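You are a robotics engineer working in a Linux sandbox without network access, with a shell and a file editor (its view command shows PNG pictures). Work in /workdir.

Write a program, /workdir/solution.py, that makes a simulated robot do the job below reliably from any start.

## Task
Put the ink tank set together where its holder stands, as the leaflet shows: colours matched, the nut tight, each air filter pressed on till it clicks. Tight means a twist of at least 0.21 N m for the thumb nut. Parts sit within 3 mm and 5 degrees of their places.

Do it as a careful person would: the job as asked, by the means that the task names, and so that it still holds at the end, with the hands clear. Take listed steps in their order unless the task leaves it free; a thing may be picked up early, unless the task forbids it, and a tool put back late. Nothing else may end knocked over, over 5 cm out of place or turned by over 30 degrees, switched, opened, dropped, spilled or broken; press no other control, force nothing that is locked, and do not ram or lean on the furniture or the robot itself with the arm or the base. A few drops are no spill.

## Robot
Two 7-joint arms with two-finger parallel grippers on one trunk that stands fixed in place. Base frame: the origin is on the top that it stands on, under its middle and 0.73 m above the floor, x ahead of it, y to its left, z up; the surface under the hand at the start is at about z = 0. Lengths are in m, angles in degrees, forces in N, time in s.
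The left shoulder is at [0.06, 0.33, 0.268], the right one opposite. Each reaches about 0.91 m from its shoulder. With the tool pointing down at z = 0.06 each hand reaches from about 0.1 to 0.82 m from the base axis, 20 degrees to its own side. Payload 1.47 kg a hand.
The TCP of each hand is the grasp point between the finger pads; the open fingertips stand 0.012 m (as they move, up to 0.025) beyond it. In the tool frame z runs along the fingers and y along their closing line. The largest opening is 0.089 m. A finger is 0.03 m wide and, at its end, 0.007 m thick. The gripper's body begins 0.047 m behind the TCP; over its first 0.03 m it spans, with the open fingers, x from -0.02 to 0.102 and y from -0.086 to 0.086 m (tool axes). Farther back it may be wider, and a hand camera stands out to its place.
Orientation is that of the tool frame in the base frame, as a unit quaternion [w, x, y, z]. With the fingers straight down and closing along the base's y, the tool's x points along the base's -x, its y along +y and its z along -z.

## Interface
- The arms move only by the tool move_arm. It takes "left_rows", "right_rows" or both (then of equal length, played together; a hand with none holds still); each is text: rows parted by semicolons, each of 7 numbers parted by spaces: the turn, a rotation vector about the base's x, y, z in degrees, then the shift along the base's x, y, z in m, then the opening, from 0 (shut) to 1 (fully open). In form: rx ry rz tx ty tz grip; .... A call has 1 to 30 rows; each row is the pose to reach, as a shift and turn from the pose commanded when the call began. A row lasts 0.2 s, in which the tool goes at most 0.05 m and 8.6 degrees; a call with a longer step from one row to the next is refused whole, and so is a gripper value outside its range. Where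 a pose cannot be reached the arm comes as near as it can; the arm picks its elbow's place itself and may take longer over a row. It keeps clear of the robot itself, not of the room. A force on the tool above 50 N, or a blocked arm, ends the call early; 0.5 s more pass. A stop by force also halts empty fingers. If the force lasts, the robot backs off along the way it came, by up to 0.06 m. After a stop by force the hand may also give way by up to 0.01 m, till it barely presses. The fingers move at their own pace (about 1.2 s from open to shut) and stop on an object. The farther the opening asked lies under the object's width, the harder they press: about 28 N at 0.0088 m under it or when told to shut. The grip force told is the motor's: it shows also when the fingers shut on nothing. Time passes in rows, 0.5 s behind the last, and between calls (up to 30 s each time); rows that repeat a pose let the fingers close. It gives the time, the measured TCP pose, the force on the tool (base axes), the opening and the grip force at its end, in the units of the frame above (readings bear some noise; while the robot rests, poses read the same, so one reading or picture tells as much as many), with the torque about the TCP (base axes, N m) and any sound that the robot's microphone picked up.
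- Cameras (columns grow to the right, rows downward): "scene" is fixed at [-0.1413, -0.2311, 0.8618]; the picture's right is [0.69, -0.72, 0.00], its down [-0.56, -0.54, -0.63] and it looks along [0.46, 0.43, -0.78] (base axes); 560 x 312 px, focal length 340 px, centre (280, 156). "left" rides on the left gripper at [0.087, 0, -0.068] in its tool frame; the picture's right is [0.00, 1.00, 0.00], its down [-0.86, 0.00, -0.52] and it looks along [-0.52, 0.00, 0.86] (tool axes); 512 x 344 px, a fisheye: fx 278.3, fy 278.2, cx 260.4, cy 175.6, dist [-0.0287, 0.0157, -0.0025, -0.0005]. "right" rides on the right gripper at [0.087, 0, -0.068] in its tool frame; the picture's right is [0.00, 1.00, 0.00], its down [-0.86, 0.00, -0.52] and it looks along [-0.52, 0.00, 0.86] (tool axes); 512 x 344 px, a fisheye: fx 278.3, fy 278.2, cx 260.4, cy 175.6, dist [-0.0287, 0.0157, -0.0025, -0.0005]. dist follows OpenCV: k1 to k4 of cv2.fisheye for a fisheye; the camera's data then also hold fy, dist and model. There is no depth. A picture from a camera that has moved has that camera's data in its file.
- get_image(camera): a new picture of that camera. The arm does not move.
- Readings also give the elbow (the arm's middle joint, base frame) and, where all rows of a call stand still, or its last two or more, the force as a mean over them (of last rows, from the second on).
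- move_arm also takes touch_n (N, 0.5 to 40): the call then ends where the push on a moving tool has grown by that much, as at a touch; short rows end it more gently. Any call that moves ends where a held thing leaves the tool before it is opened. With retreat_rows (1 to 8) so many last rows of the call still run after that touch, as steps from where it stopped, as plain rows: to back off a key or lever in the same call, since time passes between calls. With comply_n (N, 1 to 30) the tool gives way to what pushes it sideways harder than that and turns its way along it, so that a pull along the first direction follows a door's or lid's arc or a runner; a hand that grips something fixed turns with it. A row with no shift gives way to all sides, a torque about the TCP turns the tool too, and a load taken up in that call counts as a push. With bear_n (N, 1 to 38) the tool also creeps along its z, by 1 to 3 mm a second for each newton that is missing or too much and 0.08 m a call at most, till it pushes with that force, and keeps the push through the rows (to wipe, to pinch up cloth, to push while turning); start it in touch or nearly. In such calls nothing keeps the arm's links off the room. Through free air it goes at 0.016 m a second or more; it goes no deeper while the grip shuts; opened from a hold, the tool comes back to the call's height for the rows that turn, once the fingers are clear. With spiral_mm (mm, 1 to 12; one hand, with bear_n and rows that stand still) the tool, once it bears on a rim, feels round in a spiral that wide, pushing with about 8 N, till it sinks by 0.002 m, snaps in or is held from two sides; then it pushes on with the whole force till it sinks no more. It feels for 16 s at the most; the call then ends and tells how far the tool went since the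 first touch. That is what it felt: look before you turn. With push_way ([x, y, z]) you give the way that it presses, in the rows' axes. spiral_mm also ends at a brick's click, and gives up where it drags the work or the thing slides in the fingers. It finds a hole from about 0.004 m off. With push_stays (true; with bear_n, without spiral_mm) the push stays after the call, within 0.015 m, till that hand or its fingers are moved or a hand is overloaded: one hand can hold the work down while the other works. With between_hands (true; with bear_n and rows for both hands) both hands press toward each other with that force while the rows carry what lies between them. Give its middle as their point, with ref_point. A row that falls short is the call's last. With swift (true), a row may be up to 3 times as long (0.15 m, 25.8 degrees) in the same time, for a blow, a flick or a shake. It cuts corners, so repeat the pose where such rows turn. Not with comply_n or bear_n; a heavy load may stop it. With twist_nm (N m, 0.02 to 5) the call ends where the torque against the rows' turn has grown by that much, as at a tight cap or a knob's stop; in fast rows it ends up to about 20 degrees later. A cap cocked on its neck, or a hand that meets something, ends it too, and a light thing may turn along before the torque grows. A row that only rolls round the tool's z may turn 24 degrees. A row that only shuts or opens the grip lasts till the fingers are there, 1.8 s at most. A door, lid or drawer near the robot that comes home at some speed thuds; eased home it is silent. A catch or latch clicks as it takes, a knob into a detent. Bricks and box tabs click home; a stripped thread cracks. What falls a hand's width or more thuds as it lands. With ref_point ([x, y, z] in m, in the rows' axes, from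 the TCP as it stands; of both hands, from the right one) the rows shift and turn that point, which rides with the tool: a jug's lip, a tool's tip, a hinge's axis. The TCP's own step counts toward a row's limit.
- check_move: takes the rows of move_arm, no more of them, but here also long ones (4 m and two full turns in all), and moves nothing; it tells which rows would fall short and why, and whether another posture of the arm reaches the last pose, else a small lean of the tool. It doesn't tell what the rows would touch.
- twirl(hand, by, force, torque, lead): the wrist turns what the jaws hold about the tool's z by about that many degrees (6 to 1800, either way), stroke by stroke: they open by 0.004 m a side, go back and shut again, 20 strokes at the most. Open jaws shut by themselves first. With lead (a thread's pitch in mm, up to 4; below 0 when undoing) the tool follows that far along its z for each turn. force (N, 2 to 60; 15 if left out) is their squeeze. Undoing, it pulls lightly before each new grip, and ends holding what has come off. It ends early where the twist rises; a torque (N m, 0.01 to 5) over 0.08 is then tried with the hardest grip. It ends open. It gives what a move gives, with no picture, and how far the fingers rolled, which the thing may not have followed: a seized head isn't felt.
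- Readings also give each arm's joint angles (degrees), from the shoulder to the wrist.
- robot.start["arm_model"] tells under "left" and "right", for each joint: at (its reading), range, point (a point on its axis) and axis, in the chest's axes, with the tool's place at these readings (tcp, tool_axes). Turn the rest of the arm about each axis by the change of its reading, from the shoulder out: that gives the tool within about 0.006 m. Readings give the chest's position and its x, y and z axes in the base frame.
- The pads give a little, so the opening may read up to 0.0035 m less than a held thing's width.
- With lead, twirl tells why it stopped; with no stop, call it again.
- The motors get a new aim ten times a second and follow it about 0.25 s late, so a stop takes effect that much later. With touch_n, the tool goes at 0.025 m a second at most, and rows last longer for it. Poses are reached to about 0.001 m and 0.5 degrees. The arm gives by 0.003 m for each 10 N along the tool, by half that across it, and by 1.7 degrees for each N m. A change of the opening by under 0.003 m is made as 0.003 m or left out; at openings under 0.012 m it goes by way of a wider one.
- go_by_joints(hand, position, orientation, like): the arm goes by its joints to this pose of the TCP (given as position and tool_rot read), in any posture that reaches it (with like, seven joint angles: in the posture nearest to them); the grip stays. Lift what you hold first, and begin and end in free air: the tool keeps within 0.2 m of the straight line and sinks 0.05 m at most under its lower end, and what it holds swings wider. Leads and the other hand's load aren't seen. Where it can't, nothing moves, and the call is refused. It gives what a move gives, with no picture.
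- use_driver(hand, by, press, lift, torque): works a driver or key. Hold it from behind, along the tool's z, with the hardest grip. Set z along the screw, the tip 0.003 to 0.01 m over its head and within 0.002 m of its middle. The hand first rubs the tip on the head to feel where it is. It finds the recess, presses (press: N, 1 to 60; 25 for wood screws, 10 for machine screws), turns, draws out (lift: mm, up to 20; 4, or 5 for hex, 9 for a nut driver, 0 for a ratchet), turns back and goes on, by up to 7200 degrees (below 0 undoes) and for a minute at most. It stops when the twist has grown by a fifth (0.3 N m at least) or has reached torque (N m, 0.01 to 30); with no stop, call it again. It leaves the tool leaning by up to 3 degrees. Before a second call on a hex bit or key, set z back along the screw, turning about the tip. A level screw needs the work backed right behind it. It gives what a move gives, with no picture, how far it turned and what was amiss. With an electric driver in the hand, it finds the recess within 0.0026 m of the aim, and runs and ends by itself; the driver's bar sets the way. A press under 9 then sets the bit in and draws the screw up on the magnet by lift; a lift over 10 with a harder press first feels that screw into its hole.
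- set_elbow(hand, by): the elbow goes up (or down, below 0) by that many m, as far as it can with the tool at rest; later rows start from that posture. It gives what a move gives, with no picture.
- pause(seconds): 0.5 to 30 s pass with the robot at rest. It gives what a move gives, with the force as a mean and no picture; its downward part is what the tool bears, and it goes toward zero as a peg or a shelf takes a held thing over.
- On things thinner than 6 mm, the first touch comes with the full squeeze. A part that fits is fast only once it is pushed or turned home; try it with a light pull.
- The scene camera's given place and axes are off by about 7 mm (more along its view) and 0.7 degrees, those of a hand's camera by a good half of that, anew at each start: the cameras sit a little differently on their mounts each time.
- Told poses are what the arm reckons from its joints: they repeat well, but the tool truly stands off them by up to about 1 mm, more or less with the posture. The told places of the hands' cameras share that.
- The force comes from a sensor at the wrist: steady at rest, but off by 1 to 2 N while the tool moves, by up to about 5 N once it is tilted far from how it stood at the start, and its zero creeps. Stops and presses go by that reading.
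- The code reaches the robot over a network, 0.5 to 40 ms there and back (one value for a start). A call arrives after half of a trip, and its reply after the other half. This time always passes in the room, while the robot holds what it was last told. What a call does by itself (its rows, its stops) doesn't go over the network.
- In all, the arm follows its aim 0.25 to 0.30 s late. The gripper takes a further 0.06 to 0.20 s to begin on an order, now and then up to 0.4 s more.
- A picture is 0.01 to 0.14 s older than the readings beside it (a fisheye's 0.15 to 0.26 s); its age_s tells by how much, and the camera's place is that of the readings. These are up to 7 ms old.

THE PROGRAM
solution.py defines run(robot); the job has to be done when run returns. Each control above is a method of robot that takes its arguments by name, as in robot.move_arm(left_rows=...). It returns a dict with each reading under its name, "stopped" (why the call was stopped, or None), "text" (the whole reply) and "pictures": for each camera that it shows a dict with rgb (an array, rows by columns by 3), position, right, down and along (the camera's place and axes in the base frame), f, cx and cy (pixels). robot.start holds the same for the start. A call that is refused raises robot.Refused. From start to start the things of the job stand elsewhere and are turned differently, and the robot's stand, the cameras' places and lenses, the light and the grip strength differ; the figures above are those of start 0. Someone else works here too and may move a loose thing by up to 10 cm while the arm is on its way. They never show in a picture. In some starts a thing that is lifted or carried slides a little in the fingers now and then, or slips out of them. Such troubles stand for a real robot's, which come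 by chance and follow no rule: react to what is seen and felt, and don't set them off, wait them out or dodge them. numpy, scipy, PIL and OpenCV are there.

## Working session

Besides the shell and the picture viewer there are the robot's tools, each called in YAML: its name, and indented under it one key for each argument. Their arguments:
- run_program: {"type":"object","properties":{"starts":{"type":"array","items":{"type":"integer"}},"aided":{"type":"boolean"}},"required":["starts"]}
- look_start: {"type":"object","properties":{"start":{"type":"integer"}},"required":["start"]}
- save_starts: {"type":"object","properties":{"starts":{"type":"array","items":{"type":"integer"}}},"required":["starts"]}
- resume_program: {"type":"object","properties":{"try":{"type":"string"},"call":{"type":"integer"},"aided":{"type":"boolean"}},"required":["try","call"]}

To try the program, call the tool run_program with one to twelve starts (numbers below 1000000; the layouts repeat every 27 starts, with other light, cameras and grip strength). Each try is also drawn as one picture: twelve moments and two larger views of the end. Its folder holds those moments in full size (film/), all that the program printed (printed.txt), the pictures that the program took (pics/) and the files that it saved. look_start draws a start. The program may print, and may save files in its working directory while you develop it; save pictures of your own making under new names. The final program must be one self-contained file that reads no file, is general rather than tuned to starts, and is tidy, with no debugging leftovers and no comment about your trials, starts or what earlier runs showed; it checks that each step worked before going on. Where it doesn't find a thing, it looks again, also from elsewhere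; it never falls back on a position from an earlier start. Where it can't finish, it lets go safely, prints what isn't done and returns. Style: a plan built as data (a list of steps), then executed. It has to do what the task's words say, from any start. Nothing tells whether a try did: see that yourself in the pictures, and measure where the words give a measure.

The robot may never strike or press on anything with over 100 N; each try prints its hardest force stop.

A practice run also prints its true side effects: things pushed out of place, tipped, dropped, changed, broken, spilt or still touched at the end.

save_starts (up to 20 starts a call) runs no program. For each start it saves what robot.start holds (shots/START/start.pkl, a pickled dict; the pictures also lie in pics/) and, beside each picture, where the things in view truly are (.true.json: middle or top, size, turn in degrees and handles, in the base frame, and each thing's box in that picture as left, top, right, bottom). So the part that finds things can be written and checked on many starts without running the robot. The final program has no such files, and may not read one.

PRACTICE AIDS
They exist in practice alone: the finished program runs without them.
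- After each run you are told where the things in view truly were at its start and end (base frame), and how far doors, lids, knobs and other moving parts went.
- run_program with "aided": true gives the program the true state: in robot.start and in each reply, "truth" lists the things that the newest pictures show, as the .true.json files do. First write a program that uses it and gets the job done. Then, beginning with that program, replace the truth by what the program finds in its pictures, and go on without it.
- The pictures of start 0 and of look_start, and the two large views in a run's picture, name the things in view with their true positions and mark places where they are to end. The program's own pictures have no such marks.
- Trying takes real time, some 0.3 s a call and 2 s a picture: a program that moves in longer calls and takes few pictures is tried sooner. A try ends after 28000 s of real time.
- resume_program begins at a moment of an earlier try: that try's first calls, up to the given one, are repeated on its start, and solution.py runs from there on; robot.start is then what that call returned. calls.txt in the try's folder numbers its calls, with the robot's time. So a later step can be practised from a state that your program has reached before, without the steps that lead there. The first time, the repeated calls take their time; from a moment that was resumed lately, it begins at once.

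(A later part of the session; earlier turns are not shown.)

```bash
cd /workdir/dev; cat p5_find.py
```

```text
# ---------------------------------------------------------------- the room, and finding things in it

AREA = np.array([[0.02, -0.32], [0.62, 0.70]])  # the part of the table that is worked on
TABLE = np.array([[-0.04, -0.39], [0.71, 0.74]])  # and all of it, where a dropped part may roll
SPOTS = np.stack(np.meshgrid(*[np.linspace(-1, 1, 28)] * 2), -1).reshape(-1, 2)
LEVEL = (0.01, 0.01, 0.002, 0.01, 0.01, 0.2)  # slack of a pose that rests flat, and of one that may lean
LEANING = (0.01, 0.01, 0.01, 0.2, 0.2, 0.2)


def lattice(middle, reach, step):
    n = int(reach / step + 0.5)
    return middle + step * np.stack(np.meshgrid(*[np.arange(-n, n + 1)] * 2), -1).reshape(-1, 2)


def raised(xy, z):
    return np.concatenate([xy, np.broadcast_to(z, xy.shape[:-1])[..., None]], -1)


def overlap(points, shape, at):
    """How deep the points reach into a shape (below 0: how far they stay off it)."""
    return -shape.distance(apply(inv(at), points)).min()


def upward(axis):
    """The shortest turn that brings an axis to point up."""
    return turn(np.cross(axis, Z) + 1e-9 * X, math.degrees(math.acos(np.clip(axis @ Z, -1, 1))))


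def attitudes(up):
    """All round, the turns that bring an axis to point up."""
    return np.array([turn(Z, yaw) @ upward(up) for yaw in range(0, 360, 15)])


@dataclass(eq=False)
class Thing:
    name: str
    shape: Shape
    paint: int  # what tells it best from the ground
    ups: tuple = (Z,)  # its axes that may point up at rest
    spins: tuple = (0,)  # the turns about its own z that leave it the same
    holds: tuple = ()
    props: tuple = (0.0,)  # how high over the ground it may rest
    rights: float = 0.0  # the lean from which it safely settles upright
    at: np.ndarray = None
    doubts: int = 0  # how often it has been looked for anew on suspicion

    @property
    def is_round(self):
        return len(self.spins) > 2

    @property
    def plain(self):
        """The rank from which a sighting counts: small black things have many look-alikes, the holder loose parts."""
        return 0.58 if self.is_round and self.paint == BLACK else 0.35 if self.paint == WHITE else 0.45

    @property
    def middle(self):
        return apply(self.at, self.shape.middle)

    def twins(self, at):
        """The poses in which it is the same as in this one; of a round thing's, the first has a level x."""
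        level = heading((at[2, 1], -at[2, 0])) if self.is_round and abs(at[2, 2]) < 0.99 else 0
        return np.array([at @ pose(turn(Z, level + spin)) for spin in self.spins])

    def rested(self, rot, xy, level):
        """Its pose when turned so, with its middle over xy and its lowest point on that level."""
        lowest = min(solid.lowest(rot[2]) for solid in self.shape.bulk)
        return pose(rot, (*(xy - rot[:2] @ self.shape.middle), level - lowest))


class Room:
    """What is known to be where. Fixtures are (shape, pose) pairs."""

    def __init__(self, shoulders, things):
        foot = Shape([rod(0, 0, 0.13, (0, 0.04), HIDDEN), rod(0, 0, 0.098, (0, 0.17), HIDDEN)])
        zone = Shape([rod(0, 0, width, (0, top), HIDDEN) for width, top in ((0.152, 0.06), (0.144, 0.12), (0.13, 0.17))])
        clamp = Shape([rod(0, 0, 0.102, (0, 0.09), HIDDEN), box((-0.12, 0.071), (-0.029, 0.029), (0.085, 0.108), HIDDEN)])
        pole = Shape([rod(0, 0, 0.045, (0, 0.8), HIDDEN)])
        self.mast = [(clamp, np.eye(4)), (pole, pose(turn(Y, -14), (-0.007, 0, 0.1)))]
        self.robot = [(foot, shift(*shoulder[:2])) for shoulder in shoulders] + self.mast
        self.barred = [(zone, shift(*shoulder[:2])) for shoulder in shoulders]  # where the robot lets no hand go
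        self.ground = [(Shape([box((-1, 1), (-1, 1), (-0.1, 0), WHITE)]), np.eye(4))]  # what fingertips have to shun
        self.board = None
        self.fixtures = {}
        self.things = things  # the holder, and the parts that stand loose

    def obstacles(self, *but):
        return [*self.fixtures.values(), *((t.shape, t.at) for t in self.things if t.at is not None and t not in but)]

    def others(self, *but):
        return self.robot + self.obstacles(*but)

    def inside_board(self, xy):
        """How far points lie inside the board's edge."""
        shape, at = self.board
        return (shape.high[:2] - np.abs(apply(inv(at), raised(np.asarray(xy), 0.0))[..., :2])).min(-1)

    def level(self, xy, thing):
        """The height of what the thing would rest on at these points: the table, the board or the holder."""
        level, holder = BOARD_TOP * (self.inside_board(xy) > 0), self.things[0]
        if thing is not holder and holder.at is not None:
            local = apply(inv(holder.at), raised(np.asarray(xy), 0.0))[..., :2]
            for solid in holder.shape.bulk:
                over = (np.abs(local - solid.middle[:2]) < solid.half[:2]).all(-1) & (not solid.round)
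                level = np.maximum(level, over * (holder.at[2, 3] + solid.high[2]))
        return level

    def find_board(self, views):
        """Find the blue board, and with it the leaflet and the wall behind it."""
        step = 0.002
        grid = np.stack(np.meshgrid(*[np.arange(a - 0.05, b + 0.05, step) for a, b in AREA.T]), -1)
        points = raised(grid.reshape(-1, 2), BOARD_TOP)
        blue, seen = np.zeros((2, len(points)))
        for view in views:
            uv = view.project(points)
            shown = view.lens.shows(uv) & (sample(view.backdrop(self.robot)[0], uv, cv2.INTER_NEAREST) != HIDDEN)
            weight = shown / np.linalg.norm(points - view.camera[:3, 3], axis=1) ** 3
            blue += weight * sample(view.like[BOARD], uv)
            seen += weight
        mask = np.uint8(blue > 0.5 * seen).reshape(grid.shape[:2])
        mask = cv2.morphologyEx(mask, cv2.MORPH_OPEN, np.ones((9, 9)))
        count, labels, stats, _ = cv2.connectedComponentsWithStats(mask)
        if count < 2:
            return False
        outline = cv2.boxPoints(cv2.minAreaRect(np.float32(grid[labels == 1 + stats[1:, 4].argmax()])))
        sides = sorted([outline[1] - outline[0], outline[2] - outline[1]], key=np.linalg.norm)
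        middle = outline.mean(0)
        at = pose(turn(Z, heading(sides[0] * np.sign(sides[0] @ middle))), (*middle, 0))
        half = np.linalg.norm(sides, axis=1) / 2
        local = apply(inv(at), points)[:, :2]
        edges = np.zeros((2, 2))
        for k, end in np.ndindex(2, 2):
            out = (2 * end - 1) * local[:, k] - half[k]
            strip = (np.abs(out) < 0.02) & (np.abs(local[:, 1 - k]) < half[1 - k] - 0.02) & (seen > 0)
            rings = np.int32((out[strip] + 0.02) / step)
            share = np.bincount(rings, blue[strip] / seen[strip], 20) / np.maximum(np.bincount(rings, None, 20), 1)
            edges[k, end] = (2 * end - 1) * (half[k] - 0.02 + step * ramp(share / share.max(), 0.3, 0.7).sum())
        at = at @ shift(*edges.mean(1))
        xs, ys = edges - edges.mean(1, keepdims=True)
        self.board = Shape([box(xs, ys, (-0.01, BOARD_TOP - FILM), HOLLOW), box(xs, ys, around(BOARD_TOP, FILM), BOARD)]), at
        self.ground[1:] = [(Shape([box(xs + [-0.002, 0.002], ys + [-0.002, 0.002], (-0.1, BOARD_TOP), BOARD)]), at)]
        leaflet = Shape([box((0, 0.04), around(0, 0.54), (-0.04, 0.34), HIDDEN),
                         box(around(0, FILM), around(0, 0.54), (0, 0.02), WHITE)])
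        self.fixtures["leaflet"] = leaflet, at @ pose(turn(Y, 35), (xs[1] + 0.012, 0, 0))
        self.fixtures["wall"] = Shape([box((0, 0.1), around(0, 2.0), (0, 1.0), HIDDEN)]), at @ shift(xs[1] + 0.21)
        return True

    def place(self, thing, at):
        """Note where a thing has been seen; the leaflet can only be behind it."""
        thing.at = at
        shape, leaning = self.fixtures["leaflet"]
        self.fixtures["leaflet"] = shape, leaning @ shift(max(0.0, overlap(thing.shape.outline(at), shape, leaning)))

    def admits(self, thing, at):
        """Whether what stands fast leaves room for the thing in this pose."""
        points, holder = thing.shape.outline(at), self.things[0]
        fast = [*self.robot, self.ground[0], self.board]
        if thing is not holder and holder.at is not None:
            fast += [(solid, holder.at) for solid in holder.shape.bulk[1:] if not solid.round]
        return overlap(points, *self.fixtures["leaflet"]) < 0.009 and all(overlap(points, *one) < 0.005 for one in fast)


class Search:
    """Looks for one thing in some views, by laying its painted shape over what the known things leave unexplained."""

    def __init__(self, room, thing, views):
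        self.room, self.thing, self.views, self.shape = room, thing, views, thing.shape
        self.size = np.median(self.shape.high - self.shape.low)
        self.step = self.size / 7
        self.others = room.others(thing)
        self.paints = sorted({s.paint for s in self.shape.solids} - {NONE, HIDDEN})
        self.backdrops = {view: view.backdrop(self.others, [room.board]) for view in views}

    def evidence(self, view, uv, far, paints):
        """At pixels: whether a thing that far away would show, how well the backdrop fits, and how well each paint."""
        paint, depth = self.backdrops[view]
        u, v = np.moveaxis(np.int32(np.clip(uv + 0.5, 0, view.lens.size - 1)), -1, 0)
        behind = paint[v, u]
        shown = view.lens.shows(uv) & (behind != HIDDEN) & (depth[v, u] > far)
        return shown, shown * view.like[behind, v, u], [shown * view.like[p, v, u] for p in paints]

    def seeds(self, near, reach, count):
        """The likeliest places within reach of near, or anywhere."""
        grid = np.stack(np.meshgrid(*[np.arange(a, b, self.step) for a, b in TABLE.T]), -1)
        votes = np.zeros(grid.shape[:2], np.float32)
        points = raised(grid, self.room.level(grid, self.thing) + self.thing.props[0] + min(0.45 * self.size, 0.025))
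        for view in self.views:
            far = np.linalg.norm(points - view.camera[:3, 3], axis=-1)
            _, explained, (fit,) = self.evidence(view, view.project(points), far, [self.thing.paint])
            votes += np.maximum(fit - explained, 0.25 * (fit - explained))
        votes = cv2.GaussianBlur(votes, (0, 0), 0.3 * self.shape.radius / self.step)
        peaks = (votes == cv2.dilate(votes, np.ones((7, 7)))) & (votes > 0.02)
        if near is not None:
            peaks &= np.linalg.norm(grid - near[:2], axis=-1) < reach
        return grid[peaks][np.argsort(-votes[peaks])[:count]]

    def rate(self, rots, middles):
        """For every turn at every place: the evidence for it, and how much of its telling paint does and should show."""
        score, most = np.zeros((2, len(rots), len(middles)))
        told = score.copy()
        centre = middles.mean(0)
        for view in self.views:
            eye, spot = view.camera[:3, 3], view.project(centre)
            if not view.lens.shows(spot, -25):
                continue
            way, far = unit(centre - eye), np.linalg.norm(centre - eye)
            across = unit(np.cross(way, view.camera[:3, 1]))
            screen = centre + self.shape.radius * 1.05 * SPOTS @ np.array([across, np.cross(way, across)])
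            uv = view.project(screen) + (view.project(middles) - spot)[:, None]
            shown, explained, fits = self.evidence(view, uv, far, self.paints)
            if shown.any():
                origins = self.shape.middle + (eye - centre) @ rots
                painted = self.shape.cast(np.float32(origins[:, None]), np.float32(unit(screen - eye) @ rots))[0]
                for paint, fit in zip(self.paints, fits):
                    cover = np.float32(painted == paint) / far
                    score += cover @ (fit - explained).T
                    if paint == self.thing.paint:
                        told += cover @ fit.T
                        most += cover @ np.float32(shown).T
        return score, told, most

    def best_near(self, rots, middle, reach, step):
        middles = raised(lattice(middle[:2], reach, step), middle[2])
        score = self.rate(rots, middles)[0]
        i, j = np.unravel_index(score.argmax(), score.shape)
        return score[i, j], rots[i], middles[j]

    def judge(self, at):
        """The evidence for a pose, and the share of its telling paint that is there (None where it wouldn't show)."""
        score, told, most = (v.item() for v in self.rate(at[None, :3, :3], apply(at, [self.shape.middle])))
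        return score, (told / most if most > 30 else None)

    def fit(self, start, slack):
        at, share = refine(self.shape, start, self.views, slack, self.others)
        score, quality = self.judge(at)
        share *= self.room.admits(self.thing, at)
        return Sighting(at, score * (0.5 + share), quality or 0.0, share)

    def fit_flat(self, rot, xy, level):
        """Fit it as resting on a level; a pose that comes out nearly so is laid quite flat."""
        thing, shape = self.thing, self.shape
        rots = np.array([turn(Z, yaw) @ rot for yaw in (0, -3, 3, -6, 6, -10, 10)])
        _, rot, middle = self.best_near(rots, apply(thing.rested(rot, xy, level), shape.middle), 1.4 * self.step, self.step / 3)
        seen = self.fit(thing.rested(rot, middle[:2], level), LEVEL)
        yaw = Rotation.from_matrix(seen.at[:3, :3] @ rot.T).as_rotvec(degrees=True)[2]
        flat = thing.rested(turn(Z, yaw) @ rot, apply(seen.at, shape.middle)[:2], level)
        if np.less(gap(flat, seen.at), (0.003, 5)).all():
            seen.at = flat
        return seen

    def rough(self, xy):
        """For each way of resting near a place: the evidence, the best turn and place, and the height of its prop."""
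        found = []
        for up, prop in product(self.thing.ups, self.thing.props):
            rots = attitudes(up)[:1 if self.thing.is_round and abs(up[2]) > 0.9 else None]
            middle = apply(self.thing.rested(rots[0], xy, self.room.level(xy, self.thing) + prop), self.shape.middle)
            for half in np.array_split(rots, 2) if len(self.thing.spins) == 1 else [rots]:
                found.append((*self.best_near(half, middle, 5 * self.step, self.step), prop))
        return sorted(found, key=lambda f: -f[0])

    def exact(self, rough):
        """The best sighting that comes of the rough ones at a place."""
        sightings = []
        for score, rot, middle, prop in rough[:5]:
            if score > (0.7 if any(s.rank > 0.6 for s in sightings) else 0.4) * rough[0][0]:
                levels = set(self.room.level(lattice(middle[:2], 0.02, 0.02), self.thing))
                sightings += [self.fit_flat(rot, middle[:2], level + prop) for level in levels]
        best = max(sightings, key=lambda s: s.merit)
        if best.share < (0.45 if self.thing.is_round else 0.65):
            pivot, flat = shift(*apply(best.at, self.shape.middle)), best.at
            for axis in X, -X, Y, -Y:
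                leaning = self.fit(pivot @ pose(turn(axis, 12)) @ inv(pivot) @ flat, LEANING)
                if leaning.merit > 1.05 * best.merit:
                    best = leaning
        return best

    def run(self, near=None, reach=0.0):
        """The sightings of the thing, the most convincing first."""
        sightings, bar = [], 0.0
        for xy in self.seeds(near, reach, 14 if near is None else 8):
            rough = self.rough(xy)
            bar = max(bar, 0.2 * rough[0][0])
            if rough[0][0] > bar:
                sightings.append(self.exact(rough))
                if sightings[-1].rank > 0.7:
                    break
        return sorted((s for s in sightings if s.rank > 0.15), key=lambda s: -s.rank)


@dataclass
class Sighting:
    at: np.ndarray
    merit: float
    quality: float  # the share of its telling paint that is there
    share: float  # the share of its borders that is there

    @property
    def rank(self):
        return self.share * ramp(self.quality, 0.1, 0.4)
```

```bash
cd /workdir/dev; cat p6_plan.py p7_things.py
```

```text
# ---------------------------------------------------------------- the robot's body, and where it has room

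WIDEST = 0.0888
GAP = 0.006  # between each pad and a part before the grip shuts
CRUISE = 0.15  # the hand and its load travel above everything on the table
FAR = 0.05  # clearances beyond this all count the same
DROP = 0.004  # how far a part that is put down may be let fall where the fingers have no room
DRAG = 0.03  # how far a cornered part is drawn at a time
BEST_MERIT = 10.0  # of a pose with the fingers straight down and room all round
CAMERA = np.array([0.087, 0.0, -0.068])
LINK_RADII = np.array([0.062, 0.062, 0.058, 0.058, 0.058, 0.07, 0.056, 0.05, 0.05, 0.05, 0.052, 0.045])


def hand_balls(opening):
    """The gripper and its camera, as rows of x, y, z and radius in the tool frame."""
    tip, half = finger_reach(opening), opening / 2
    balls = [(*CAMERA, 0.022), (0.062, 0, -0.094, 0.013), (-0.044, 0, -0.093, 0.021), (-0.044, 0, -0.11, 0.021),
             (0, 0, -0.068, 0.024), (0, 0, -0.14, 0.046), (0, 0, -0.175, 0.042), (0, 0, -0.21, 0.042), (0, 0, -0.25, 0.048)]
    for s in (-1, 1):
        balls += [(x, s * (half + y), tip - up, 0) for x in (-0.015, -0.005, 0.005, 0.015)
                  for up, thick in ((0, 0.007), (0.01, 0.013), (0.022, 0.013), (0.036, 0.014)) for y in (0, thick)]
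        balls += [(0, s * (half + 0.012), tip - 0.052, 0.013), (0, s * (0.036 + 0.85 * half), tip - 0.076, 0.014),
                  (0, s * 0.032, -0.07, 0.026), (0, s * 0.02, -0.105, 0.036),
                  (0.021, s * 0.048, -0.047, 0), (-0.021, s * 0.048, -0.047, 0)]
    return np.array(balls)


def bulky(balls):
    return balls[balls[:, 3] > 0]


def link_centres(points, axes):
    shoulder, upper, elbow, wrist = (points[:, j] for j in (1, 2, 3, 4))
    return np.stack([shoulder - 0.045 * axes[:, 1], shoulder + 0.045 * axes[:, 1],
                     *(shoulder + s * (upper - shoulder) for s in (0.25, 0.5, 0.75)), elbow,
                     *(elbow + s * (wrist - elbow) for s in (0.2, 0.4, 0.6, 0.8, 1.0)),
                     wrist + 0.08 * axes[:, 5]], 1)


def carried(tools, balls):
    """The balls' centres for each tool pose."""
    return balls[:, :3] @ tools[:, :3, :3].transpose(0, 2, 1) + tools[:, None, :3, 3]


def clearance(centres, radii, obstacles):
    """For each row of balls, its least distance from the (shape, pose) obstacles."""
    least = np.full(centres.shape[:2], FAR)
    low, high = centres.min((0, 1), initial=9.0), centres.max((0, 1), initial=-9.0)
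    for shape, at in obstacles:
        middle, reach = apply(at, shape.middle), shape.radius + FAR + radii
        if np.linalg.norm(middle - np.clip(middle, low, high)) < reach.max():
            near = np.square(centres - middle).sum(-1) < reach ** 2
            distance = shape.distance(apply(inv(at), centres[near])) - np.broadcast_to(radii, near.shape)[near]
            least[near] = np.minimum(least[near], distance)
    return least.min(1)


def spacing(centres, radii, others, other_radii):
    """For each row, the least distance between two sets of balls."""
    between = np.linalg.norm(centres[:, :, None] - others[:, None], axis=-1)
    return (between - radii[:, None] - other_radii).min((1, 2), initial=FAR)


def way_out(tools):
    """The direction in which a hand comes to a place and leaves it: between its own axis and straight up."""
    way, closing = Z - tools[..., :3, 2], tools[..., :3, 1]
    return unit(way - (way * closing).sum(-1, keepdims=True) * closing)


def backed(tools, distance):
    out = np.array(tools)
    out[..., :3, 3] += distance * way_out(out)
    return out


def look_pose(target, side, slant, distance):
    """The tool pose whose camera sees the target clear of the fingers, at that slant from the vertical."""
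    aim = 21.0
    tool = tool_down(target, side, aim - slant)
    return tool @ shift(*-(CAMERA + distance * turn(Y, -aim) @ Z))


def aloft(tool, balls):
    """The pose on the way out of this one where the hand and its load are at cruising height."""
    lowest = (apply(tool, balls[:, :3])[:, 2] - balls[:, 3]).min()
    return backed(tool, max(0.0, CRUISE - lowest) / way_out(tool)[2])


class Body:
    """One arm's reach and bulk."""

    def __init__(self, start, hand, room):
        self.chain, self.room = Chain(start, hand), room
        self.parking = self.outstretched(70.0 if hand == "left" else -40.0)
        self.neighbour = np.zeros((0, 4))  # the other arm's balls
        self.refused = []  # tool poses that turned out not to work

    def outstretched(self, side):
        return tool_down(raised(self.chain.shoulder[:2], 0.3) + 0.35 * turn(Z, side) @ X, side)

    def balls(self, joints):
        """The whole arm as the other arm has to shun it."""
        tools, points, axes = self.chain.forward(joints)
        hand = bulky(hand_balls(WIDEST))
        return np.vstack([np.c_[link_centres(points, axes)[0], LINK_RADII + 0.02],
                          np.c_[carried(tools, hand)[0], hand[:, 3] + 0.02]])

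    def room_at(self, joints, hand, obstacles):
        """For rows of joint angles: the clearance from the obstacles, that from the robot, and the lowest point."""
        tools, points, axes = self.chain.forward(joints)
        links = link_centres(points, axes)
        balls = carried(tools, hand)
        centres, radii = np.concatenate([links[:, 2:], balls], 1), np.r_[LINK_RADII[2:], hand[:, 3]]
        own = np.min([clearance(centres, radii, self.room.mast), clearance(balls, hand[:, 3], self.room.barred),
                      spacing(balls, hand[:, 3], links[:, :4], LINK_RADII[:4]),
                      spacing(links[:, -1:], LINK_RADII[-1:], links[:, :2], LINK_RADII[:2]),
                      spacing(centres, radii, self.neighbour[None, :, :3], self.neighbour[:, 3])], 0)
        return clearance(centres, radii, obstacles), own, (centres[..., 2] - radii).min(1)

    def ease(self, tools, hand, obstacles, lifts=(0.0,)):
        """How easily the arm takes these poses and the ways out of them (-inf where it can't)."""
        merit, joints = np.full(len(tools), 9.0), None
        for lift in lifts:
            joints, reached = self.chain.inverse(backed(tools, lift), joints)
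            things, own, lowest = self.room_at(joints, bulky(hand), obstacles)
            here = 1.5 * ramp(own, 0, 0.04) + ramp(things, 0, 0.02) + ramp(self.chain.play(joints), 0, 15)
            merit = np.minimum(merit, np.where(reached & (own > 0.003) & (things > 0.002) & (lowest > 0), here, -np.inf))
        for bad in self.refused:
            near = np.linalg.norm(tools[:, :3, 3] - bad[:3, 3], axis=1) < 0.02
            merit[near & (np.einsum("nij,ij->n", tools[:, :3, :3], bad[:3, :3]) > 2.85)] = -np.inf
        return merit

    def appraise(self, tools, width, obstacles, lifted=None):
        """How good poses are for taking or leaving a part (-inf where they won't do); lifted are its points."""
        shape, tools = tools.shape[:-2], tools.reshape(-1, 4, 4)
        merit = np.where(tools[:, 2, 2] < -0.3, 1.5 * -tools[:, 2, 2], -np.inf)
        wide, shut = hand_balls(width + 2 * GAP), hand_balls(width)
        things, ground = np.full((2, len(tools)), FAR)

        def probe(least, balls, lift, solids, limit):
            live = np.flatnonzero(np.isfinite(merit))
            least[live] = np.minimum(least[live], clearance(carried(backed(tools[live], lift), balls), balls[:, 3], solids))
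            merit[least < limit] = -np.inf

        for balls in shut, wide:
            probe(ground, balls, 0, self.room.ground, 0.0004)
        for lift in 0, 0.012, 0.03, 0.06, 0.1:
            probe(things, wide, lift, obstacles + self.room.barred + self.room.mast, 0.002)
        merit += 3 * ramp(things, 0, 0.012) + 2 * ramp(ground, 0, 0.003)
        live = np.flatnonzero(np.isfinite(merit))
        if len(live):
            merit[live] += self.ease(tools[live], wide, obstacles, (0.0, 0.09, 0.18))
            for lift in () if lifted is None else (0.015, 0.04, 0.08):
                points = lifted + lift * way_out(tools[live])[:, None]
                merit[live[clearance(points, np.zeros(len(lifted)), obstacles + self.room.robot) < -0.002]] = -np.inf
        return merit.reshape(shape)

    def vantage(self, target, side, slant, distance, hand, obstacles):
        """The pose nearest to the one wished for from which the camera sees the target, or None."""
        changes = np.array(list(product(range(-60, 61, 15), range(-30, 21, 10), (0, 0.03, 0.06, 0.1, 0.15))))
        tools = np.array([look_pose(target, side + a, slant + b, distance + c) for a, b, c in changes])
        merit = self.ease(tools, hand, obstacles) - np.abs(changes) @ (0.015, 0.03, 12)
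        merit[(carried(tools, hand)[..., 2] - hand[:, 3]).min(1) < CRUISE] = -np.inf
        eyes = tools[:, :3, :3] @ CAMERA + tools[:, :3, 3]
        sight = target + np.linspace(0.15, 0.9, 16)[:, None] * (eyes - target)[:, None]
        merit += 3 * ramp(clearance(sight, np.zeros(16), obstacles + self.room.robot), 0, 0.015)
        return tools[merit.argmax()] if np.isfinite(merit.max()) else None

    def route(self, joints, tool, hand, obstacles):
        """Postures that lead from these joints through free air to cruising height over the tool pose, or None."""
        (goal,), (reached,) = self.chain.inverse(aloft(tool, hand), self.chain.inverse(tool)[0])
        ends = np.array([joints, goal])
        higher, there = self.chain.inverse(shift(z=0.08) @ self.chain.forward(ends)[0], ends)
        hubs = np.tile(self.chain.inverse(self.outstretched(0.0))[0], (2, 1))
        hubs[:, 0], hubs[:, 6] = 0.6 * ends[:, 0], ends[:, 6]
        best, most = None, 0.0
        for way in [], higher[there], hubs[:1], hubs[1:], hubs, [*higher[:1][there[:1]], *hubs, *higher[1:][there[1:]]]:
            path = [joints, *way, goal]
            samples = np.vstack([np.linspace(a, b, 30) for a, b in zip(path, path[1:])])
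            things, own, lowest = self.room_at(samples, hand, obstacles)
            spare = min(things.min() - min(0.02, things[0], things[-1]), own.min() - min(0.02, own[0], own[-1]),
                        lowest.min() - min(CRUISE - 0.015, lowest[0]), 0.0)
            merit = 0.012 + spare - 0.0005 * len(way)
            if reached and merit > most:
                best, most = path[1:], merit
        return best


# ---------------------------------------------------------------- choosing a grip

@dataclass
class Hold:
    """A way to have a part between the pads."""
    closing: np.ndarray  # the part's axis along which the fingers close
    width: float
    height: float  # of the point of the part that comes between the pads
    fits: bool = False  # whether the part can be fitted from this hold, with the fingers along its axis
    firmness: float = 0.0
    offset: float = 0.0  # of that point from the part's middle line, along its y

    def grips(self, shape, fitting):
        """The part's poses in the tool frame, and how firm each is."""
        swings = [0] if fitting else range(0, 360, 10)
        tools, firmness = [], []
        for swing, flip, depth, aside in product(swings, (1, -1), (0.006, 0.002), (0, -0.004, 0.004, -0.008, 0.008)):
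            along, across = turn(self.closing, swing) @ (Y if self.closing[2] else -Z), flip * self.closing
            tools.append(pose(np.array([np.cross(across, along), across, along]).T, (0, self.offset, self.height))
                         @ shift(aside, 0, depth - finger_reach(self.width)))
            firmness.append(self.firmness + 250 * (depth - 0.006) - 70 * abs(aside))
        tools, hand = np.array(tools), bulky(hand_balls(self.width + 2 * GAP))
        free = clearance(carried(tools, hand), hand[:, 3], [(shape, np.eye(4))]) > 0.003
        return inv(tools[free]), np.array(firmness)[free]


@dataclass
class Move:
    """How to take a part, and which of its axes points up where it is put down (None: it goes to its seat)."""
    merit: float
    width: float
    held: np.ndarray
    take: np.ndarray
    up: np.ndarray


def free_spots(body, thing):
    """A few places on the board with much room round them, well within reach."""
    room = body.room
    spots = lattice(room.board[1][:2, 3], 0.4, 0.02)
    spots = spots[room.inside_board(spots) > 0.015 + thing.shape.radius / 2]
    spare = clearance(raised(spots, 0.025)[:, None], np.array([FAR]), room.obstacles(thing) + room.robot) + FAR
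    stretch = np.abs(np.linalg.norm(spots - body.chain.shoulder[:2], axis=1) - 0.38)
    merit = spare - 0.3 * np.maximum(stretch, 0.04) - 0.05 * np.linalg.norm(spots - thing.middle[:2], axis=1)
    merit[spare < thing.shape.radius * 0.8 + 0.01] = -np.inf
    chosen = []
    while len(chosen) < 4 and np.isfinite(merit.max()):
        chosen.append(spots[merit.argmax()])
        merit[np.linalg.norm(spots - chosen[-1], axis=1) < 0.08] = -np.inf
    return chosen


def resting_places(body, thing, up):
    """Poses in which the part may be let go with that axis up, and the cost of each: some are a little over the board."""
    options = list(product((DROP, 0.0), free_spots(body, thing), attitudes(up)))
    places = [thing.rested(rot, spot, BOARD_TOP + drop) for drop, spot, rot in options]
    return np.reshape(places, (-1, 4, 4)), np.array([drop / DROP for drop, _, _ in options])


def best_move(body, thing, places, costs, up):
    """The best way for this arm to bring the part to one of the places, or None."""
    obstacles, lifted = body.room.obstacles(thing), thing.shape.outline(thing.at)
    best, most = None, -np.inf
    for hold in thing.holds:
        if len(places) and (hold.fits or up is not None):
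            grips, firmness = hold.grips(thing.shape, up is None)
            balls = hand_balls(hold.width)
            leaving = places[0] @ inv(grips)
            spare = (carried(leaving, balls)[..., 2] - balls[:, 3]).min(1) - BOARD_TOP
            usable = (spare > 0.0004) & (leaving[:, 2, 2] < -0.3)
            grips, outlook = grips[usable], (2 * ramp(spare, 0, 0.003) - 1.5 * leaving[:, 2, 2])[usable]
            takes = thing.twins(thing.at) @ inv(grips)[:, None]
            taking = body.appraise(takes, hold.width, obstacles, lifted) + firmness[usable, None]
            outlook += taking.max(1)
            for k in np.argsort(-outlook)[:min(8, np.isfinite(outlook).sum())]:
                merit = taking[k].max() + (body.appraise(places @ inv(grips[k]), hold.width, obstacles) - costs).max()
                if merit > most:
                    best, most = Move(taking[k].max(), hold.width, grips[k], takes[k, taking[k].argmax()], up), merit
    return best


def choose_move(bodies, thing, seat):
    """The arm and the move that take the part to its seat (if any), or else to where it is easier to take from."""
    upright = thing.at[2, 2]
    aims = [(0.0, None)] * (seat is not None) + [(3.5, Z if upright > 0.9 else turn(X, thing.rights) @ Z)]
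    aims += [(4.0 if up[2] > upright + 0.5 else 11.0, up) for up in thing.ups if upright - 0.5 < up[2] < 0.1]
    options = sorted(((cost + 8.0 * k, k, up) for cost, up in aims for k in range(len(bodies))), key=lambda o: o[0])
    best, most = None, -np.inf
    for cost, k, up in options:
        if most < BEST_MERIT - cost:
            places, costs = (thing.twins(seat), 0.0) if up is None else resting_places(bodies[k], thing, up)
            move = best_move(bodies[k], thing, places, costs, up)
            if move and move.merit - cost > most:
                best, most = (k, move), move.merit - cost
    return best


def choose_place(bodies, body, thing, held, width, ups, seat):
    """Where to put a part down, with the first of these axes up that can be, so that it can be got further; or None."""
    for up in ups:
        places, costs = resting_places(body, thing, up)
        merit = body.appraise(places @ inv(held), width, body.room.obstacles()) - costs
        places = places[np.argsort(-merit)[:np.isfinite(merit).sum()]]
        for place in places[:40:4]:
            at = thing.rested(place[:3, :3], apply(place, thing.shape.middle)[:2], BOARD_TOP)
            _, move = choose_move(bodies, replace(thing, at=at), seat) or (None, None)
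            if move and (move.up is None or move.up[2] > up[2] + 0.5):
                return place
        if len(places):
            return places[0]
    return None


def choose_drag(bodies, thing):
    """The arm, the pose of its shut fingertips on a cornered part and the way to draw that into the open; or None."""
    room = bodies[0].room
    obstacles, points = room.obstacles(thing), thing.shape.outline(thing.at)
    solids = obstacles + room.robot + ([room.board] if points[:, 2].min() < BOARD_TOP / 2 else [])
    ways = np.array([DRAG * turn(Z, side) @ X for side in range(0, 360, 15)])
    now, *later = (clearance(points + share * ways[:, None], np.zeros(len(points)), solids) for share in (0, 0.3, 0.6, 1))
    gains = np.where(np.min(later, 0) > np.minimum(now, 0.002) - 0.001, later[-1] - now, -np.inf)
    top = np.r_[thing.middle[:2], thing.at[2, 3] - min(solid.lowest(-thing.at[2, :3]) for solid in thing.shape.bulk)]
    for (k, body), j in product(enumerate(bodies), np.argsort(-gains)[:6]):
        tools = np.array([tool_down(top + ahead * ways[j], side, lean) @ shift(z=-finger_reach(0.0))
                          for ahead, side, lean in product((0, 0.25), range(0, 360, 15), (0, -12, 12, -25, 25))])
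        merit = np.minimum(body.appraise(tools, 0.0, obstacles), body.appraise(shift(*ways[j]) @ tools, 0.0, obstacles))
        if gains[j] > 0.003 and np.isfinite(merit.max()):
            return k, tools[(merit - 15 * tools[:, 2, 2]).argmax()], ways[j]
    return None


# ---------------------------------------------------------------- the things of the job

def skew_holds(shape):
    """Holds at a slant to a round part's axis, and end to end: they get it out of corners where it lies."""
    holds = []
    for slant in 22, 45, 68, 90:
        closing = turn(Y, -slant) @ X
        low, high = (side * min(solid.lowest(side * closing) for solid in shape.bulk) for side in (1, -1))
        holds.append(Hold(closing, high - low, (low + high) / 2 / closing[2], firmness=-4.0))
    return holds


def make_things():
    """The holder and its parts by name, in the order in which they are best told from each other."""
    nut_ups, filter_ups = (Z, Y, -Z, turn(X, -61) @ Z), (Z, Y, turn(X, -151) @ Z)
    all_round = tuple(range(0, 360, 15))
    tank_holds = (Hold(X, 0.05, 0.058, True), Hold(X, 0.05, 0.04), Hold(X, 0.05, 0.07),
                  Hold(Y, 0.034, 0.04), Hold(Y, 0.034, 0.058), Hold(Y, 0.034, 0.07),
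                  Hold(X, 0.05, 0.018, firmness=-2.0), Hold(Y, 0.034, 0.018, firmness=-2.0))
    bar_holds = (Hold(X, 0.028, 0.003, True), Hold(X, 0.028, 0.008, True),
                 *(Hold(X, 0.028, 0.008, firmness=-80 * offset, offset=offset) for offset in (0.025, 0.05)))
    nut_holds = (Hold(X, 0.03, 0.021, True), Hold(X, 0.03, 0.018), *skew_holds(nut_shape()))
    filter_holds = (Hold(X, 0.021, 0.009, True), Hold(X, 0.021, 0.013), *skew_holds(filter_shape(PATCH)))
    things = [Thing("holder", holder_shape(), WHITE),
              Thing("clamp bar", bar_shape(), METAL, (Z,), (0, 180), bar_holds, (BLOCK_HEIGHT, 0.0)),
              *(Thing(f"{name} tank", tank_shape(ink), ink, (Z, X, -X, Y, -Y), (0,), tank_holds)
                for name, ink in INKS.items()),
              Thing("thumb nut", nut_shape(), BLACK, nut_ups, all_round, nut_holds),
              *(Thing(f"{name} filter", filter_shape(ink), ink, filter_ups, all_round, filter_holds, rights=20.0)
                for name, ink in INKS.items())]
    return {thing.name: thing for thing in things}
```

```bash
cd /workdir/dev; cat p8_arm.py; cat tail.py tail_drop.py tail_resume.py
```

```text
# ---------------------------------------------------------------- an arm at work

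class Trouble(Exception):
    """A try at a step went wrong; astray are the things that have to be found anew."""

    def __init__(self, why, *astray):
        super().__init__(why)
        self.astray = astray


class Hopeless(Trouble):
    """Trying again wouldn't help."""


class Arm:
    """One arm's controls, with what it last read and what it holds."""

    def __init__(self, robot, hand, room):
        self.robot, self.hand, self.room = robot, hand, room
        self.body = Body(robot.start, hand, room)
        self.lens = Lens(robot.start["pictures"][hand])
        self.calibrated = False
        self.load = self.held = self.width = None  # the part in the fingers, its pose there and its width
        self.goal = np.eye(4)  # the pose that it last set out for
        self.heard = ""
        self.read(robot.start)
        self.grip = self.opening

    def read(self, reply):
        w, *xyz = reply[f"{self.hand}_tool_rot"]
        self.tool = pose(Rotation.from_quat([*xyz, w]).as_matrix(), reply[f"{self.hand}_position"])
        self.joints = np.array(reply[f"{self.hand}_joint angles"])
        self.force = np.array(reply[f"{self.hand}_ft_force"])
        self.opening = reply[f"{self.hand}_opening"]
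        self.stopped = reply.get("stopped")
        self.heard += str(reply.get("heard") or "")

    def call(self, control, **arguments):
        reply = getattr(self.robot, control)(**arguments)
        self.read(reply)
        if self.load and self.opening < self.width - 0.005:
            thing = self.load
            self.unload()
            raise Trouble(f"the {thing.name} slipped out of the fingers", thing)
        return reply

    def expect_free_way(self):
        """A move that should have met nothing must not have been stopped."""
        if self.stopped:
            why = self.stopped
            self.call("pause", seconds=1.0)
            raise self.give_up(f"the {self.hand} arm was stopped: {why}")

    def rows(self, steps, **options):
        """Play steps, each a turn and a shift from the commanded pose."""
        text = ";".join(" ".join(f"{v:.5f}" for v in (*step, min(1.0, self.grip / WIDEST))) for step in steps)
        self.call("move_arm", **{f"{self.hand}_rows": text}, **options)

    def step(self, by):
        self.rows([(0, 0, 0, *by)] * 3)

    def toward(self, target, pace, **options):
        spin = Rotation.from_matrix(target[:3, :3] @ self.tool[:3, :3].T).as_rotvec(degrees=True)
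        way = target[:3, 3] - self.tool[:3, 3]
        count = min(30, math.ceil(max(np.linalg.norm(way) / pace, np.linalg.norm(spin) / 6, 1)))
        self.rows(np.outer(np.arange(1, count + 1) / count, [*spin, *way]), **options)

    def give_up(self, why, *astray):
        """The trouble to raise where the goal can't be got to; it won't be chosen again."""
        self.body.refused.append(self.goal)
        return Trouble(why, *astray)

    def expect_at(self, target):
        if not np.less(gap(self.tool, target), (0.004, 3)).all():
            raise self.give_up(f"the {self.hand} arm fell short")

    def go(self, target):
        """Go straight to a pose through free air."""
        self.toward(target, 0.02)
        self.expect_free_way()
        self.expect_at(target)

    def creep(self, target, touch=5.0):
        """Go straight toward a pose till something is touched; tell how far off that was."""
        self.toward(target, 0.004, touch_n=touch)
        if not self.stopped:
            self.expect_at(target)
        return gap(self.tool, target)[0]

        self.grip = opening
        self.rows([np.zeros(6)])

    def balls(self):
        hand = hand_balls(self.opening)
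        return np.vstack([hand, raised(self.load.shape.outline(self.held), 0.0)]) if self.load else hand

    def rise(self):
        target = aloft(self.tool, self.balls())
        if gap(self.tool, target)[0] > 0.003:
            self.go(target)

    def swing(self, joints, splits=2):
        tool = self.body.chain.forward(joints)[0][0]
        *xyz, w = Rotation.from_matrix(tool[:3, :3]).as_quat().tolist()
        try:
            self.call("go_by_joints", hand=self.hand, position=tool[:3, 3].tolist(), orientation=[w, *xyz], like=joints.tolist())
        except self.robot.Refused as refusal:
            if not splits:
                raise self.give_up(f"the {self.hand} arm can't get there: {refusal}") from refusal
            self.swing((self.joints + joints) / 2, splits - 1)
            self.swing(joints, splits - 1)
        self.expect_free_way()

    def travel(self, target):
        """Rise, and cross over to where the way to the target leaves the cruising height."""
        self.rise()
        self.goal = target
        route = self.body.route(self.joints, target, self.balls(), self.room.obstacles())
        if route is None:
            raise self.give_up(f"the {self.hand} arm has no free way")
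        for joints in route:
            self.swing(joints)

    def look(self):
        self.call("pause", seconds=0.5)
        view = View(self.robot.get_image(camera=self.hand)["pictures"][self.hand], self.lens, self.tool, self.opening)
        if self.load:
            self.held = inv(self.tool) @ find_load(view, self.load.shape, self.tool @ self.held)
            view.riders.append((self.load.shape, self.tool @ self.held))
        return view

    def look_at(self, target, side, slant, distance):
        """A view of the target from about there, in a list that is empty if the arm can't get there."""
        tool = self.body.vantage(target, side, slant, distance, self.balls(), self.room.obstacles())
        if tool is None:
            return []
        try:
            self.travel(tool)
        except Trouble as trouble:
            if trouble.astray:
                raise
            return []
        return [self.look()]

    def take_up(self, thing, held, width):
        """Shut the fingers on a part and make sure that it is between them."""
        self.set_grip(0.0)
        if abs(self.opening - width + 0.0005) > 0.003:
            raise Trouble(f"the fingers didn't shut on the {thing.name}", thing)
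        self.load, self.held, self.width = thing, held, width
        self.room.things.remove(thing)

    def unload(self):
        """The part has left the fingers: it is taken to rest under where it was."""
        thing, at = self.load, self.tool @ self.held
        xy = apply(at, thing.shape.middle)[:2]
        thing.at = thing.rested(at[:3, :3], xy, self.room.level(xy, thing))
        self.room.things.append(thing)
        self.load = None

    def release(self):
        if self.load:
            self.unload()
        self.set_grip(self.opening + 2 * GAP)

    def relax(self, tare):
        """Give way till the tool hardly presses on anything."""
        for _ in range(6):
            push = self.force - tare
            if np.linalg.norm(push) < 2.5:
                break
            self.step(0.0004 * push)

    def feel_for_hole(self, reach_mm, tare):
        self.rows([np.zeros(6)] * 4, bear_n=9, spiral_mm=reach_mm)
        self.relax(tare)

    def press_till_click(self):
        """Press down in small steps that give way sideways, so that the push stays straight; then ease off."""
        self.step(np.zeros(3))
        tare, start, way = self.force, self.tool[:3, 3], np.zeros(3)
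        self.heard = ""
        for _ in range(20):
            push = self.force - tare
            if "snap" in self.heard or push[2] > 40 or self.stopped:
                break
            by = np.r_[(0.0003 * push + 0.4 * (start - self.tool[:3, 3]))[:2], -0.002]
            self.step(by)
            way += by
        if not self.stopped:
            self.step(-way)
        self.relax(tare)
        return "snap" in self.heard

    def twirl(self, turns):
        """Screw what is between the fingers on or off; tell how many turns that came to."""
        options = {"torque": NUT_TORQUE, "force": 20} if turns > 0 else {"force": 40}
        reply = self.call("twirl", hand=self.hand, by=360 * turns, lead=math.copysign(1000 * PITCH, turns), **options)
        self.grip = self.opening
        return reply["fingers rolled"] / 360

    def resists_twist(self, torque):
        """Grip what is between the fingers and try to turn it on."""
        self.set_grip(0.0)
        self.rows(np.outer(np.arange(1, 29) * 0.25, [*self.tool[:3, 2], 0, 0, 0]), twist_nm=torque)
        resists = "torque" in (self.stopped or "")
        self.release()
        return resists


# ================= development only
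import pickle, time, functools, traceback, os
np.set_printoptions(precision=4, suppress=True, linewidth=220)
class Dev:
    out=None; clock=0; n=0; npic=0; truth=None; depth=0
def say(*a):
    if Dev.out is None: Dev.out=open(os.environ.get('DEVLOG','log.txt'),'w')
    print('%4d %5.0f'%(Dev.n,Dev.clock),*a,file=Dev.out,flush=True)
def mm(v): return '['+' '.join('%.1f'%(1000*x) for x in v)+']'
def sp(at): return 'None' if at is None else mm(at[:3,3])+' tilt %.1f yaw %.1f'%(tilt_of(at),heading(at[:3,0]))
class Proxy:
    def __init__(s,robot):
        s.r,s.start,s.Refused=robot,robot.start,robot.Refused; s.f=open('calls.pkl','wb'); s.dump('start',{},robot.start)
    def dump(s,name,kw,o):
        if isinstance(o,dict):
            o=dict(o); o['pictures']={c:dict(p,rgb=cv2.imencode('.png',p['rgb'])[1]) for c,p in (o.get('pictures') or {}).items()}
        pickle.dump((name,kw,o),s.f); s.f.flush()
    def __getattr__(s,name):
        def f(**kw):
            Dev.n+=1
            try: o=getattr(s.r,name)(**kw)
            except s.Refused as e: s.dump(name,kw,str(e)); say('REFUSED',name,str(e)[:200]); raise
            s.dump(name,kw,o); note(name,kw,o); return o
        return f
def note(name,kw,o):
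    Dev.clock=o.get('clock',Dev.clock)
    if name=='get_image': Dev.npic+=1; return
    h=kw.get('hand') or ('right' if 'right_rows' in kw else 'left')
    odd=o.get('stopped') or o.get('heard') or 'out of reach' in o['text']
    if odd or name=='twirl' or any(k in kw for k in('touch_n','bear_n','twist_nm')) or (name=='move_arm' and kw[h+'_rows'].count(';')in(0,2)):
        opts={k:v for k,v in kw.items() if 'rows' not in k and k not in('position','orientation','like','hand')}
        say('    .',name,opts or '',mm(o[h+'_position']),'F',o[h+'_ft_force'],'op',o[h+'_opening'],'HEARD '+str(o['heard']) if o.get('heard') else '',(o.get('stopped') or '').split('): ')[-1][:70],[l[:150] for l in o['text'].split('\n') if 'out of reach' in l or 'since the first' in l or 'rolled' in l] or '')
def hook(owner,name,after=None,before=None):
    g=globals(); f=g[name] if owner is None else getattr(owner,name)
    @functools.wraps(f)
    def w(*a,**k):
        if before: before(*a,**k)
        r=f(*a,**k)
        if after: after(r,*a,**k)
        return r
    if owner is None: g[name]=w
    else: setattr(owner,name,w)
def quiet(owner,name):
    f=globals()[name] if owner is None else getattr(owner,name)
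    def w(*a,**k):
        Dev.depth+=1
        try: return f(*a,**k)
        finally: Dev.depth-=1
    if owner is None: globals()[name]=w
    else: setattr(owner,name,w)
quiet(Search,'run'); quiet(None,'find_load')
Dev.best=[]
def _ref(r,shape,at,views,*a,**k):
    Dev.best.append(r[1])
    if not Dev.depth: say('  refine pic',Dev.npic,'r %.3f'%shape.radius,'d',mm(apply(r[0],shape.middle)-apply(at,shape.middle)),'rot',Rotation.from_matrix(r[0][:3,:3]@at[:3,:3].T).as_rotvec(degrees=True).round(1),'share %.2f'%r[1])
hook(None,'refine',_ref)
hook(None,'calibrate',lambda r,lens,*a:say('  calibrate',sp(r[0]),'share %.2f'%r[1],mm(lens.error)))
hook(Search,'run',lambda r,s,*a:say('  search',s.thing.name,'pic',Dev.npic,len(s.views),'views:',' | '.join('%s q %.2f sh %.2f'%(sp(x.at),x.quality,x.share) for x in r[:3])))
hook(None,'find_load',lambda r,v,sh,at:say('  in hand pic',Dev.npic,'d',mm((apply(r,sh.middle)-apply(at,sh.middle))@v.tool[:3,:3]),'rot %.1f'%gap(r,at)[1],'shares %.2f %.2f'%(Dev.best[0],max(Dev.best))),lambda *a:Dev.best.clear())
hook(Job,'seen_height',lambda r,s,p,*a:say('  seated',p.name,r,np.round(Dev.best,2)),lambda *a:Dev.best.clear())
quiet(Job,'seen_height')
hook(None,'choose_move',lambda r,b,t,s:say('  move',None if r is None else '%s merit %.1f w %.3f up %s tool %s held %s'%('LR'[r[0]],r[1].merit,r[1].width,r[1].up,sp(r[1].take),mm(r[1].held[:3,3]))))
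def _watch(s,view,near,*but):
    o=[]
    for t in s.room.things:
        if t not in but and t.at is not None and np.linalg.norm(t.middle[:2]-near[:2])<0.22:
            m=view.match(t.shape,t.at,3,s.room.others(t))
            if m.expected>20: o.append('%s %.2f/%d'%(t.name,m.weight.sum()/m.expected,m.expected))
    say('  watch pic',Dev.npic,o)
hook(Job,'watch',None,_watch)
hook(Job,'lower',lambda r,s,seat,twin:say('  lowered',r,'off',mm((s.arm.tool@s.arm.held)[:3,3]-(s.holder.at@seat.at)[:3,3]),'rest %.1f'%(seat.rest*1000)))
hook(Job,'read_patches',lambda r,*a:say('  inks',r))
hook(Room,'find_board',lambda r,s,v:say('  board',r and (sp(s.board[1]),mm(s.board[0].high))))
hook(Job,'put_down',lambda r,s,*a:say('  put down',sp(s.room.things[-1].at)))
hook(Body,'route',lambda r,*a:(r is None or len(r)>1) and say('  route',r and len(r)))
hook(Body,'vantage',lambda r,s,t,*a:r is None and say('  no vantage',t))
hook(None,'attempt',None,lambda r,j,s:say('STEP',s.title))
hook(Trouble,'__init__',lambda r,s,*a:say('TROUBLE',a[0]))
def _end(r,robot,job,step):
    if not r: say('FAILED',step.title)
hook(None,'attempt',_end)
_run=run
def run(robot):
    _run(Proxy(robot)); say('END pics',Dev.npic,'cpu %.0f'%time.process_time(),'MB',__import__('resource').getrusage(0).ru_maxrss//1024)

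# ---- dev: let each part fall once, to practise finding and taking it again
_take=Job.take; _dropped=set()
def take(s,thing,move):
    if not hasattr(Dev,'rng'): Dev.rng=np.random.default_rng(int(s.arms[0].robot.start['pictures']['left']['rgb'].sum())+SALT)
    _take(s,thing,move); rng,arm=Dev.rng,s.arm
    if move.up is not None or thing.name in _dropped or not any(k in thing.name for k in KINDS): return
    _dropped.add(thing.name); u=rng.random(); here=arm.tool.copy(); way=(s.seat_of(thing)[:3,3]-here[:3,3])*[1,1,0]
    if u<0.35: mode='here'; arm.go(backed(move.take,rng.uniform(0.04,gap(here,move.take)[0])))
    else:
        mode='way' if u<0.75 else 'over'
        to=way*rng.uniform(.2,1) if mode=='way' else way+np.r_[rng.normal(0,.02,2),0]
        tool=shift(*to)@here@pose(turn(Z,rng.uniform(-40,40)))
        if s.arm.body.route(arm.joints,tool,arm.balls(),s.room.obstacles()): arm.travel(tool)
    say('DROP',thing.name,mode,mm(arm.tool[:3,3]))
    arm.set_grip(arm.opening+0.01); arm.set_grip(0.0)
    raise Trouble('test fall',thing)
Job.take=take

# ---- dev: go on from a moment of the try OLD, with everything before the part FIRST fitted
def run(robot):
    now=robot.start; f=open(f'/workdir/runs/{OLD}/calls.pkl','rb'); pics=[]; last=None
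    def dec(p): return dict(p,rgb=cv2.imdecode(p['rgb'],1))
    while len(pics)<14:
        n,kw,o=pickle.load(f)
        if n=='start': start=dict(o,pictures={c:dec(p) for c,p in o['pictures'].items()})
        if n=='get_image': pics.append((dec(o['pictures']['left']),last))
        elif isinstance(o,dict): last=o
    class R: pass
    r=R(); r.Refused=robot.Refused; r.start=start
    for n in 'move_arm','pause','get_image','go_by_joints','twirl': setattr(r,n,getattr(robot,n))
    r=Proxy(r); job=Job(r); arm=job.arm=job.arms[0]; V=[]
    for p,o in pics: arm.read(o); V.append(View(p,arm.lens,arm.tool,arm.opening))
    balance(arm.lens,V[:10]); job.room.find_board(V[:10]); job.holder.at=Search(job.room,job.holder,V[:10]).run()[0].at
    for v in V[10:]: v.develop()
    job.calibrate(V[10:]); job.inks=job.read_patches(V[10:]); job.holder.shape=job.assembly(); job.room.find_board(V); job.seats=make_seats(job.inks)
    for t in list(job.things.values())[1:]:
        s=Search(job.room,t,V).run(); t.at=s[0].at if s else None
        if len(t.props)>1: job.room.fixtures['blocks']=blocks_shape(),t.at
    o=r.pause(seconds=0.5)
    for a in job.arms: a.read(o); a.grip=a.opening
    for one,other in permutations(job.arms): one.body.neighbour=other.body.balls(other.body.chain.inverse(other.body.parking)[0])
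    plan=make_plan(job); k=[s.arguments for s in plan].index((FIRST,))
    for s in plan[1:k]:
        t=job.things[s.arguments[0]]
        if t in job.room.things: job.room.things.remove(t); job.fitted.append(t); t.at=job.seat_of(t)
    job.holder.shape=job.assembly(); job.things[FIRST].at=None
    for s in plan[k:]: attempt(r,job,s)
    say('END')
```

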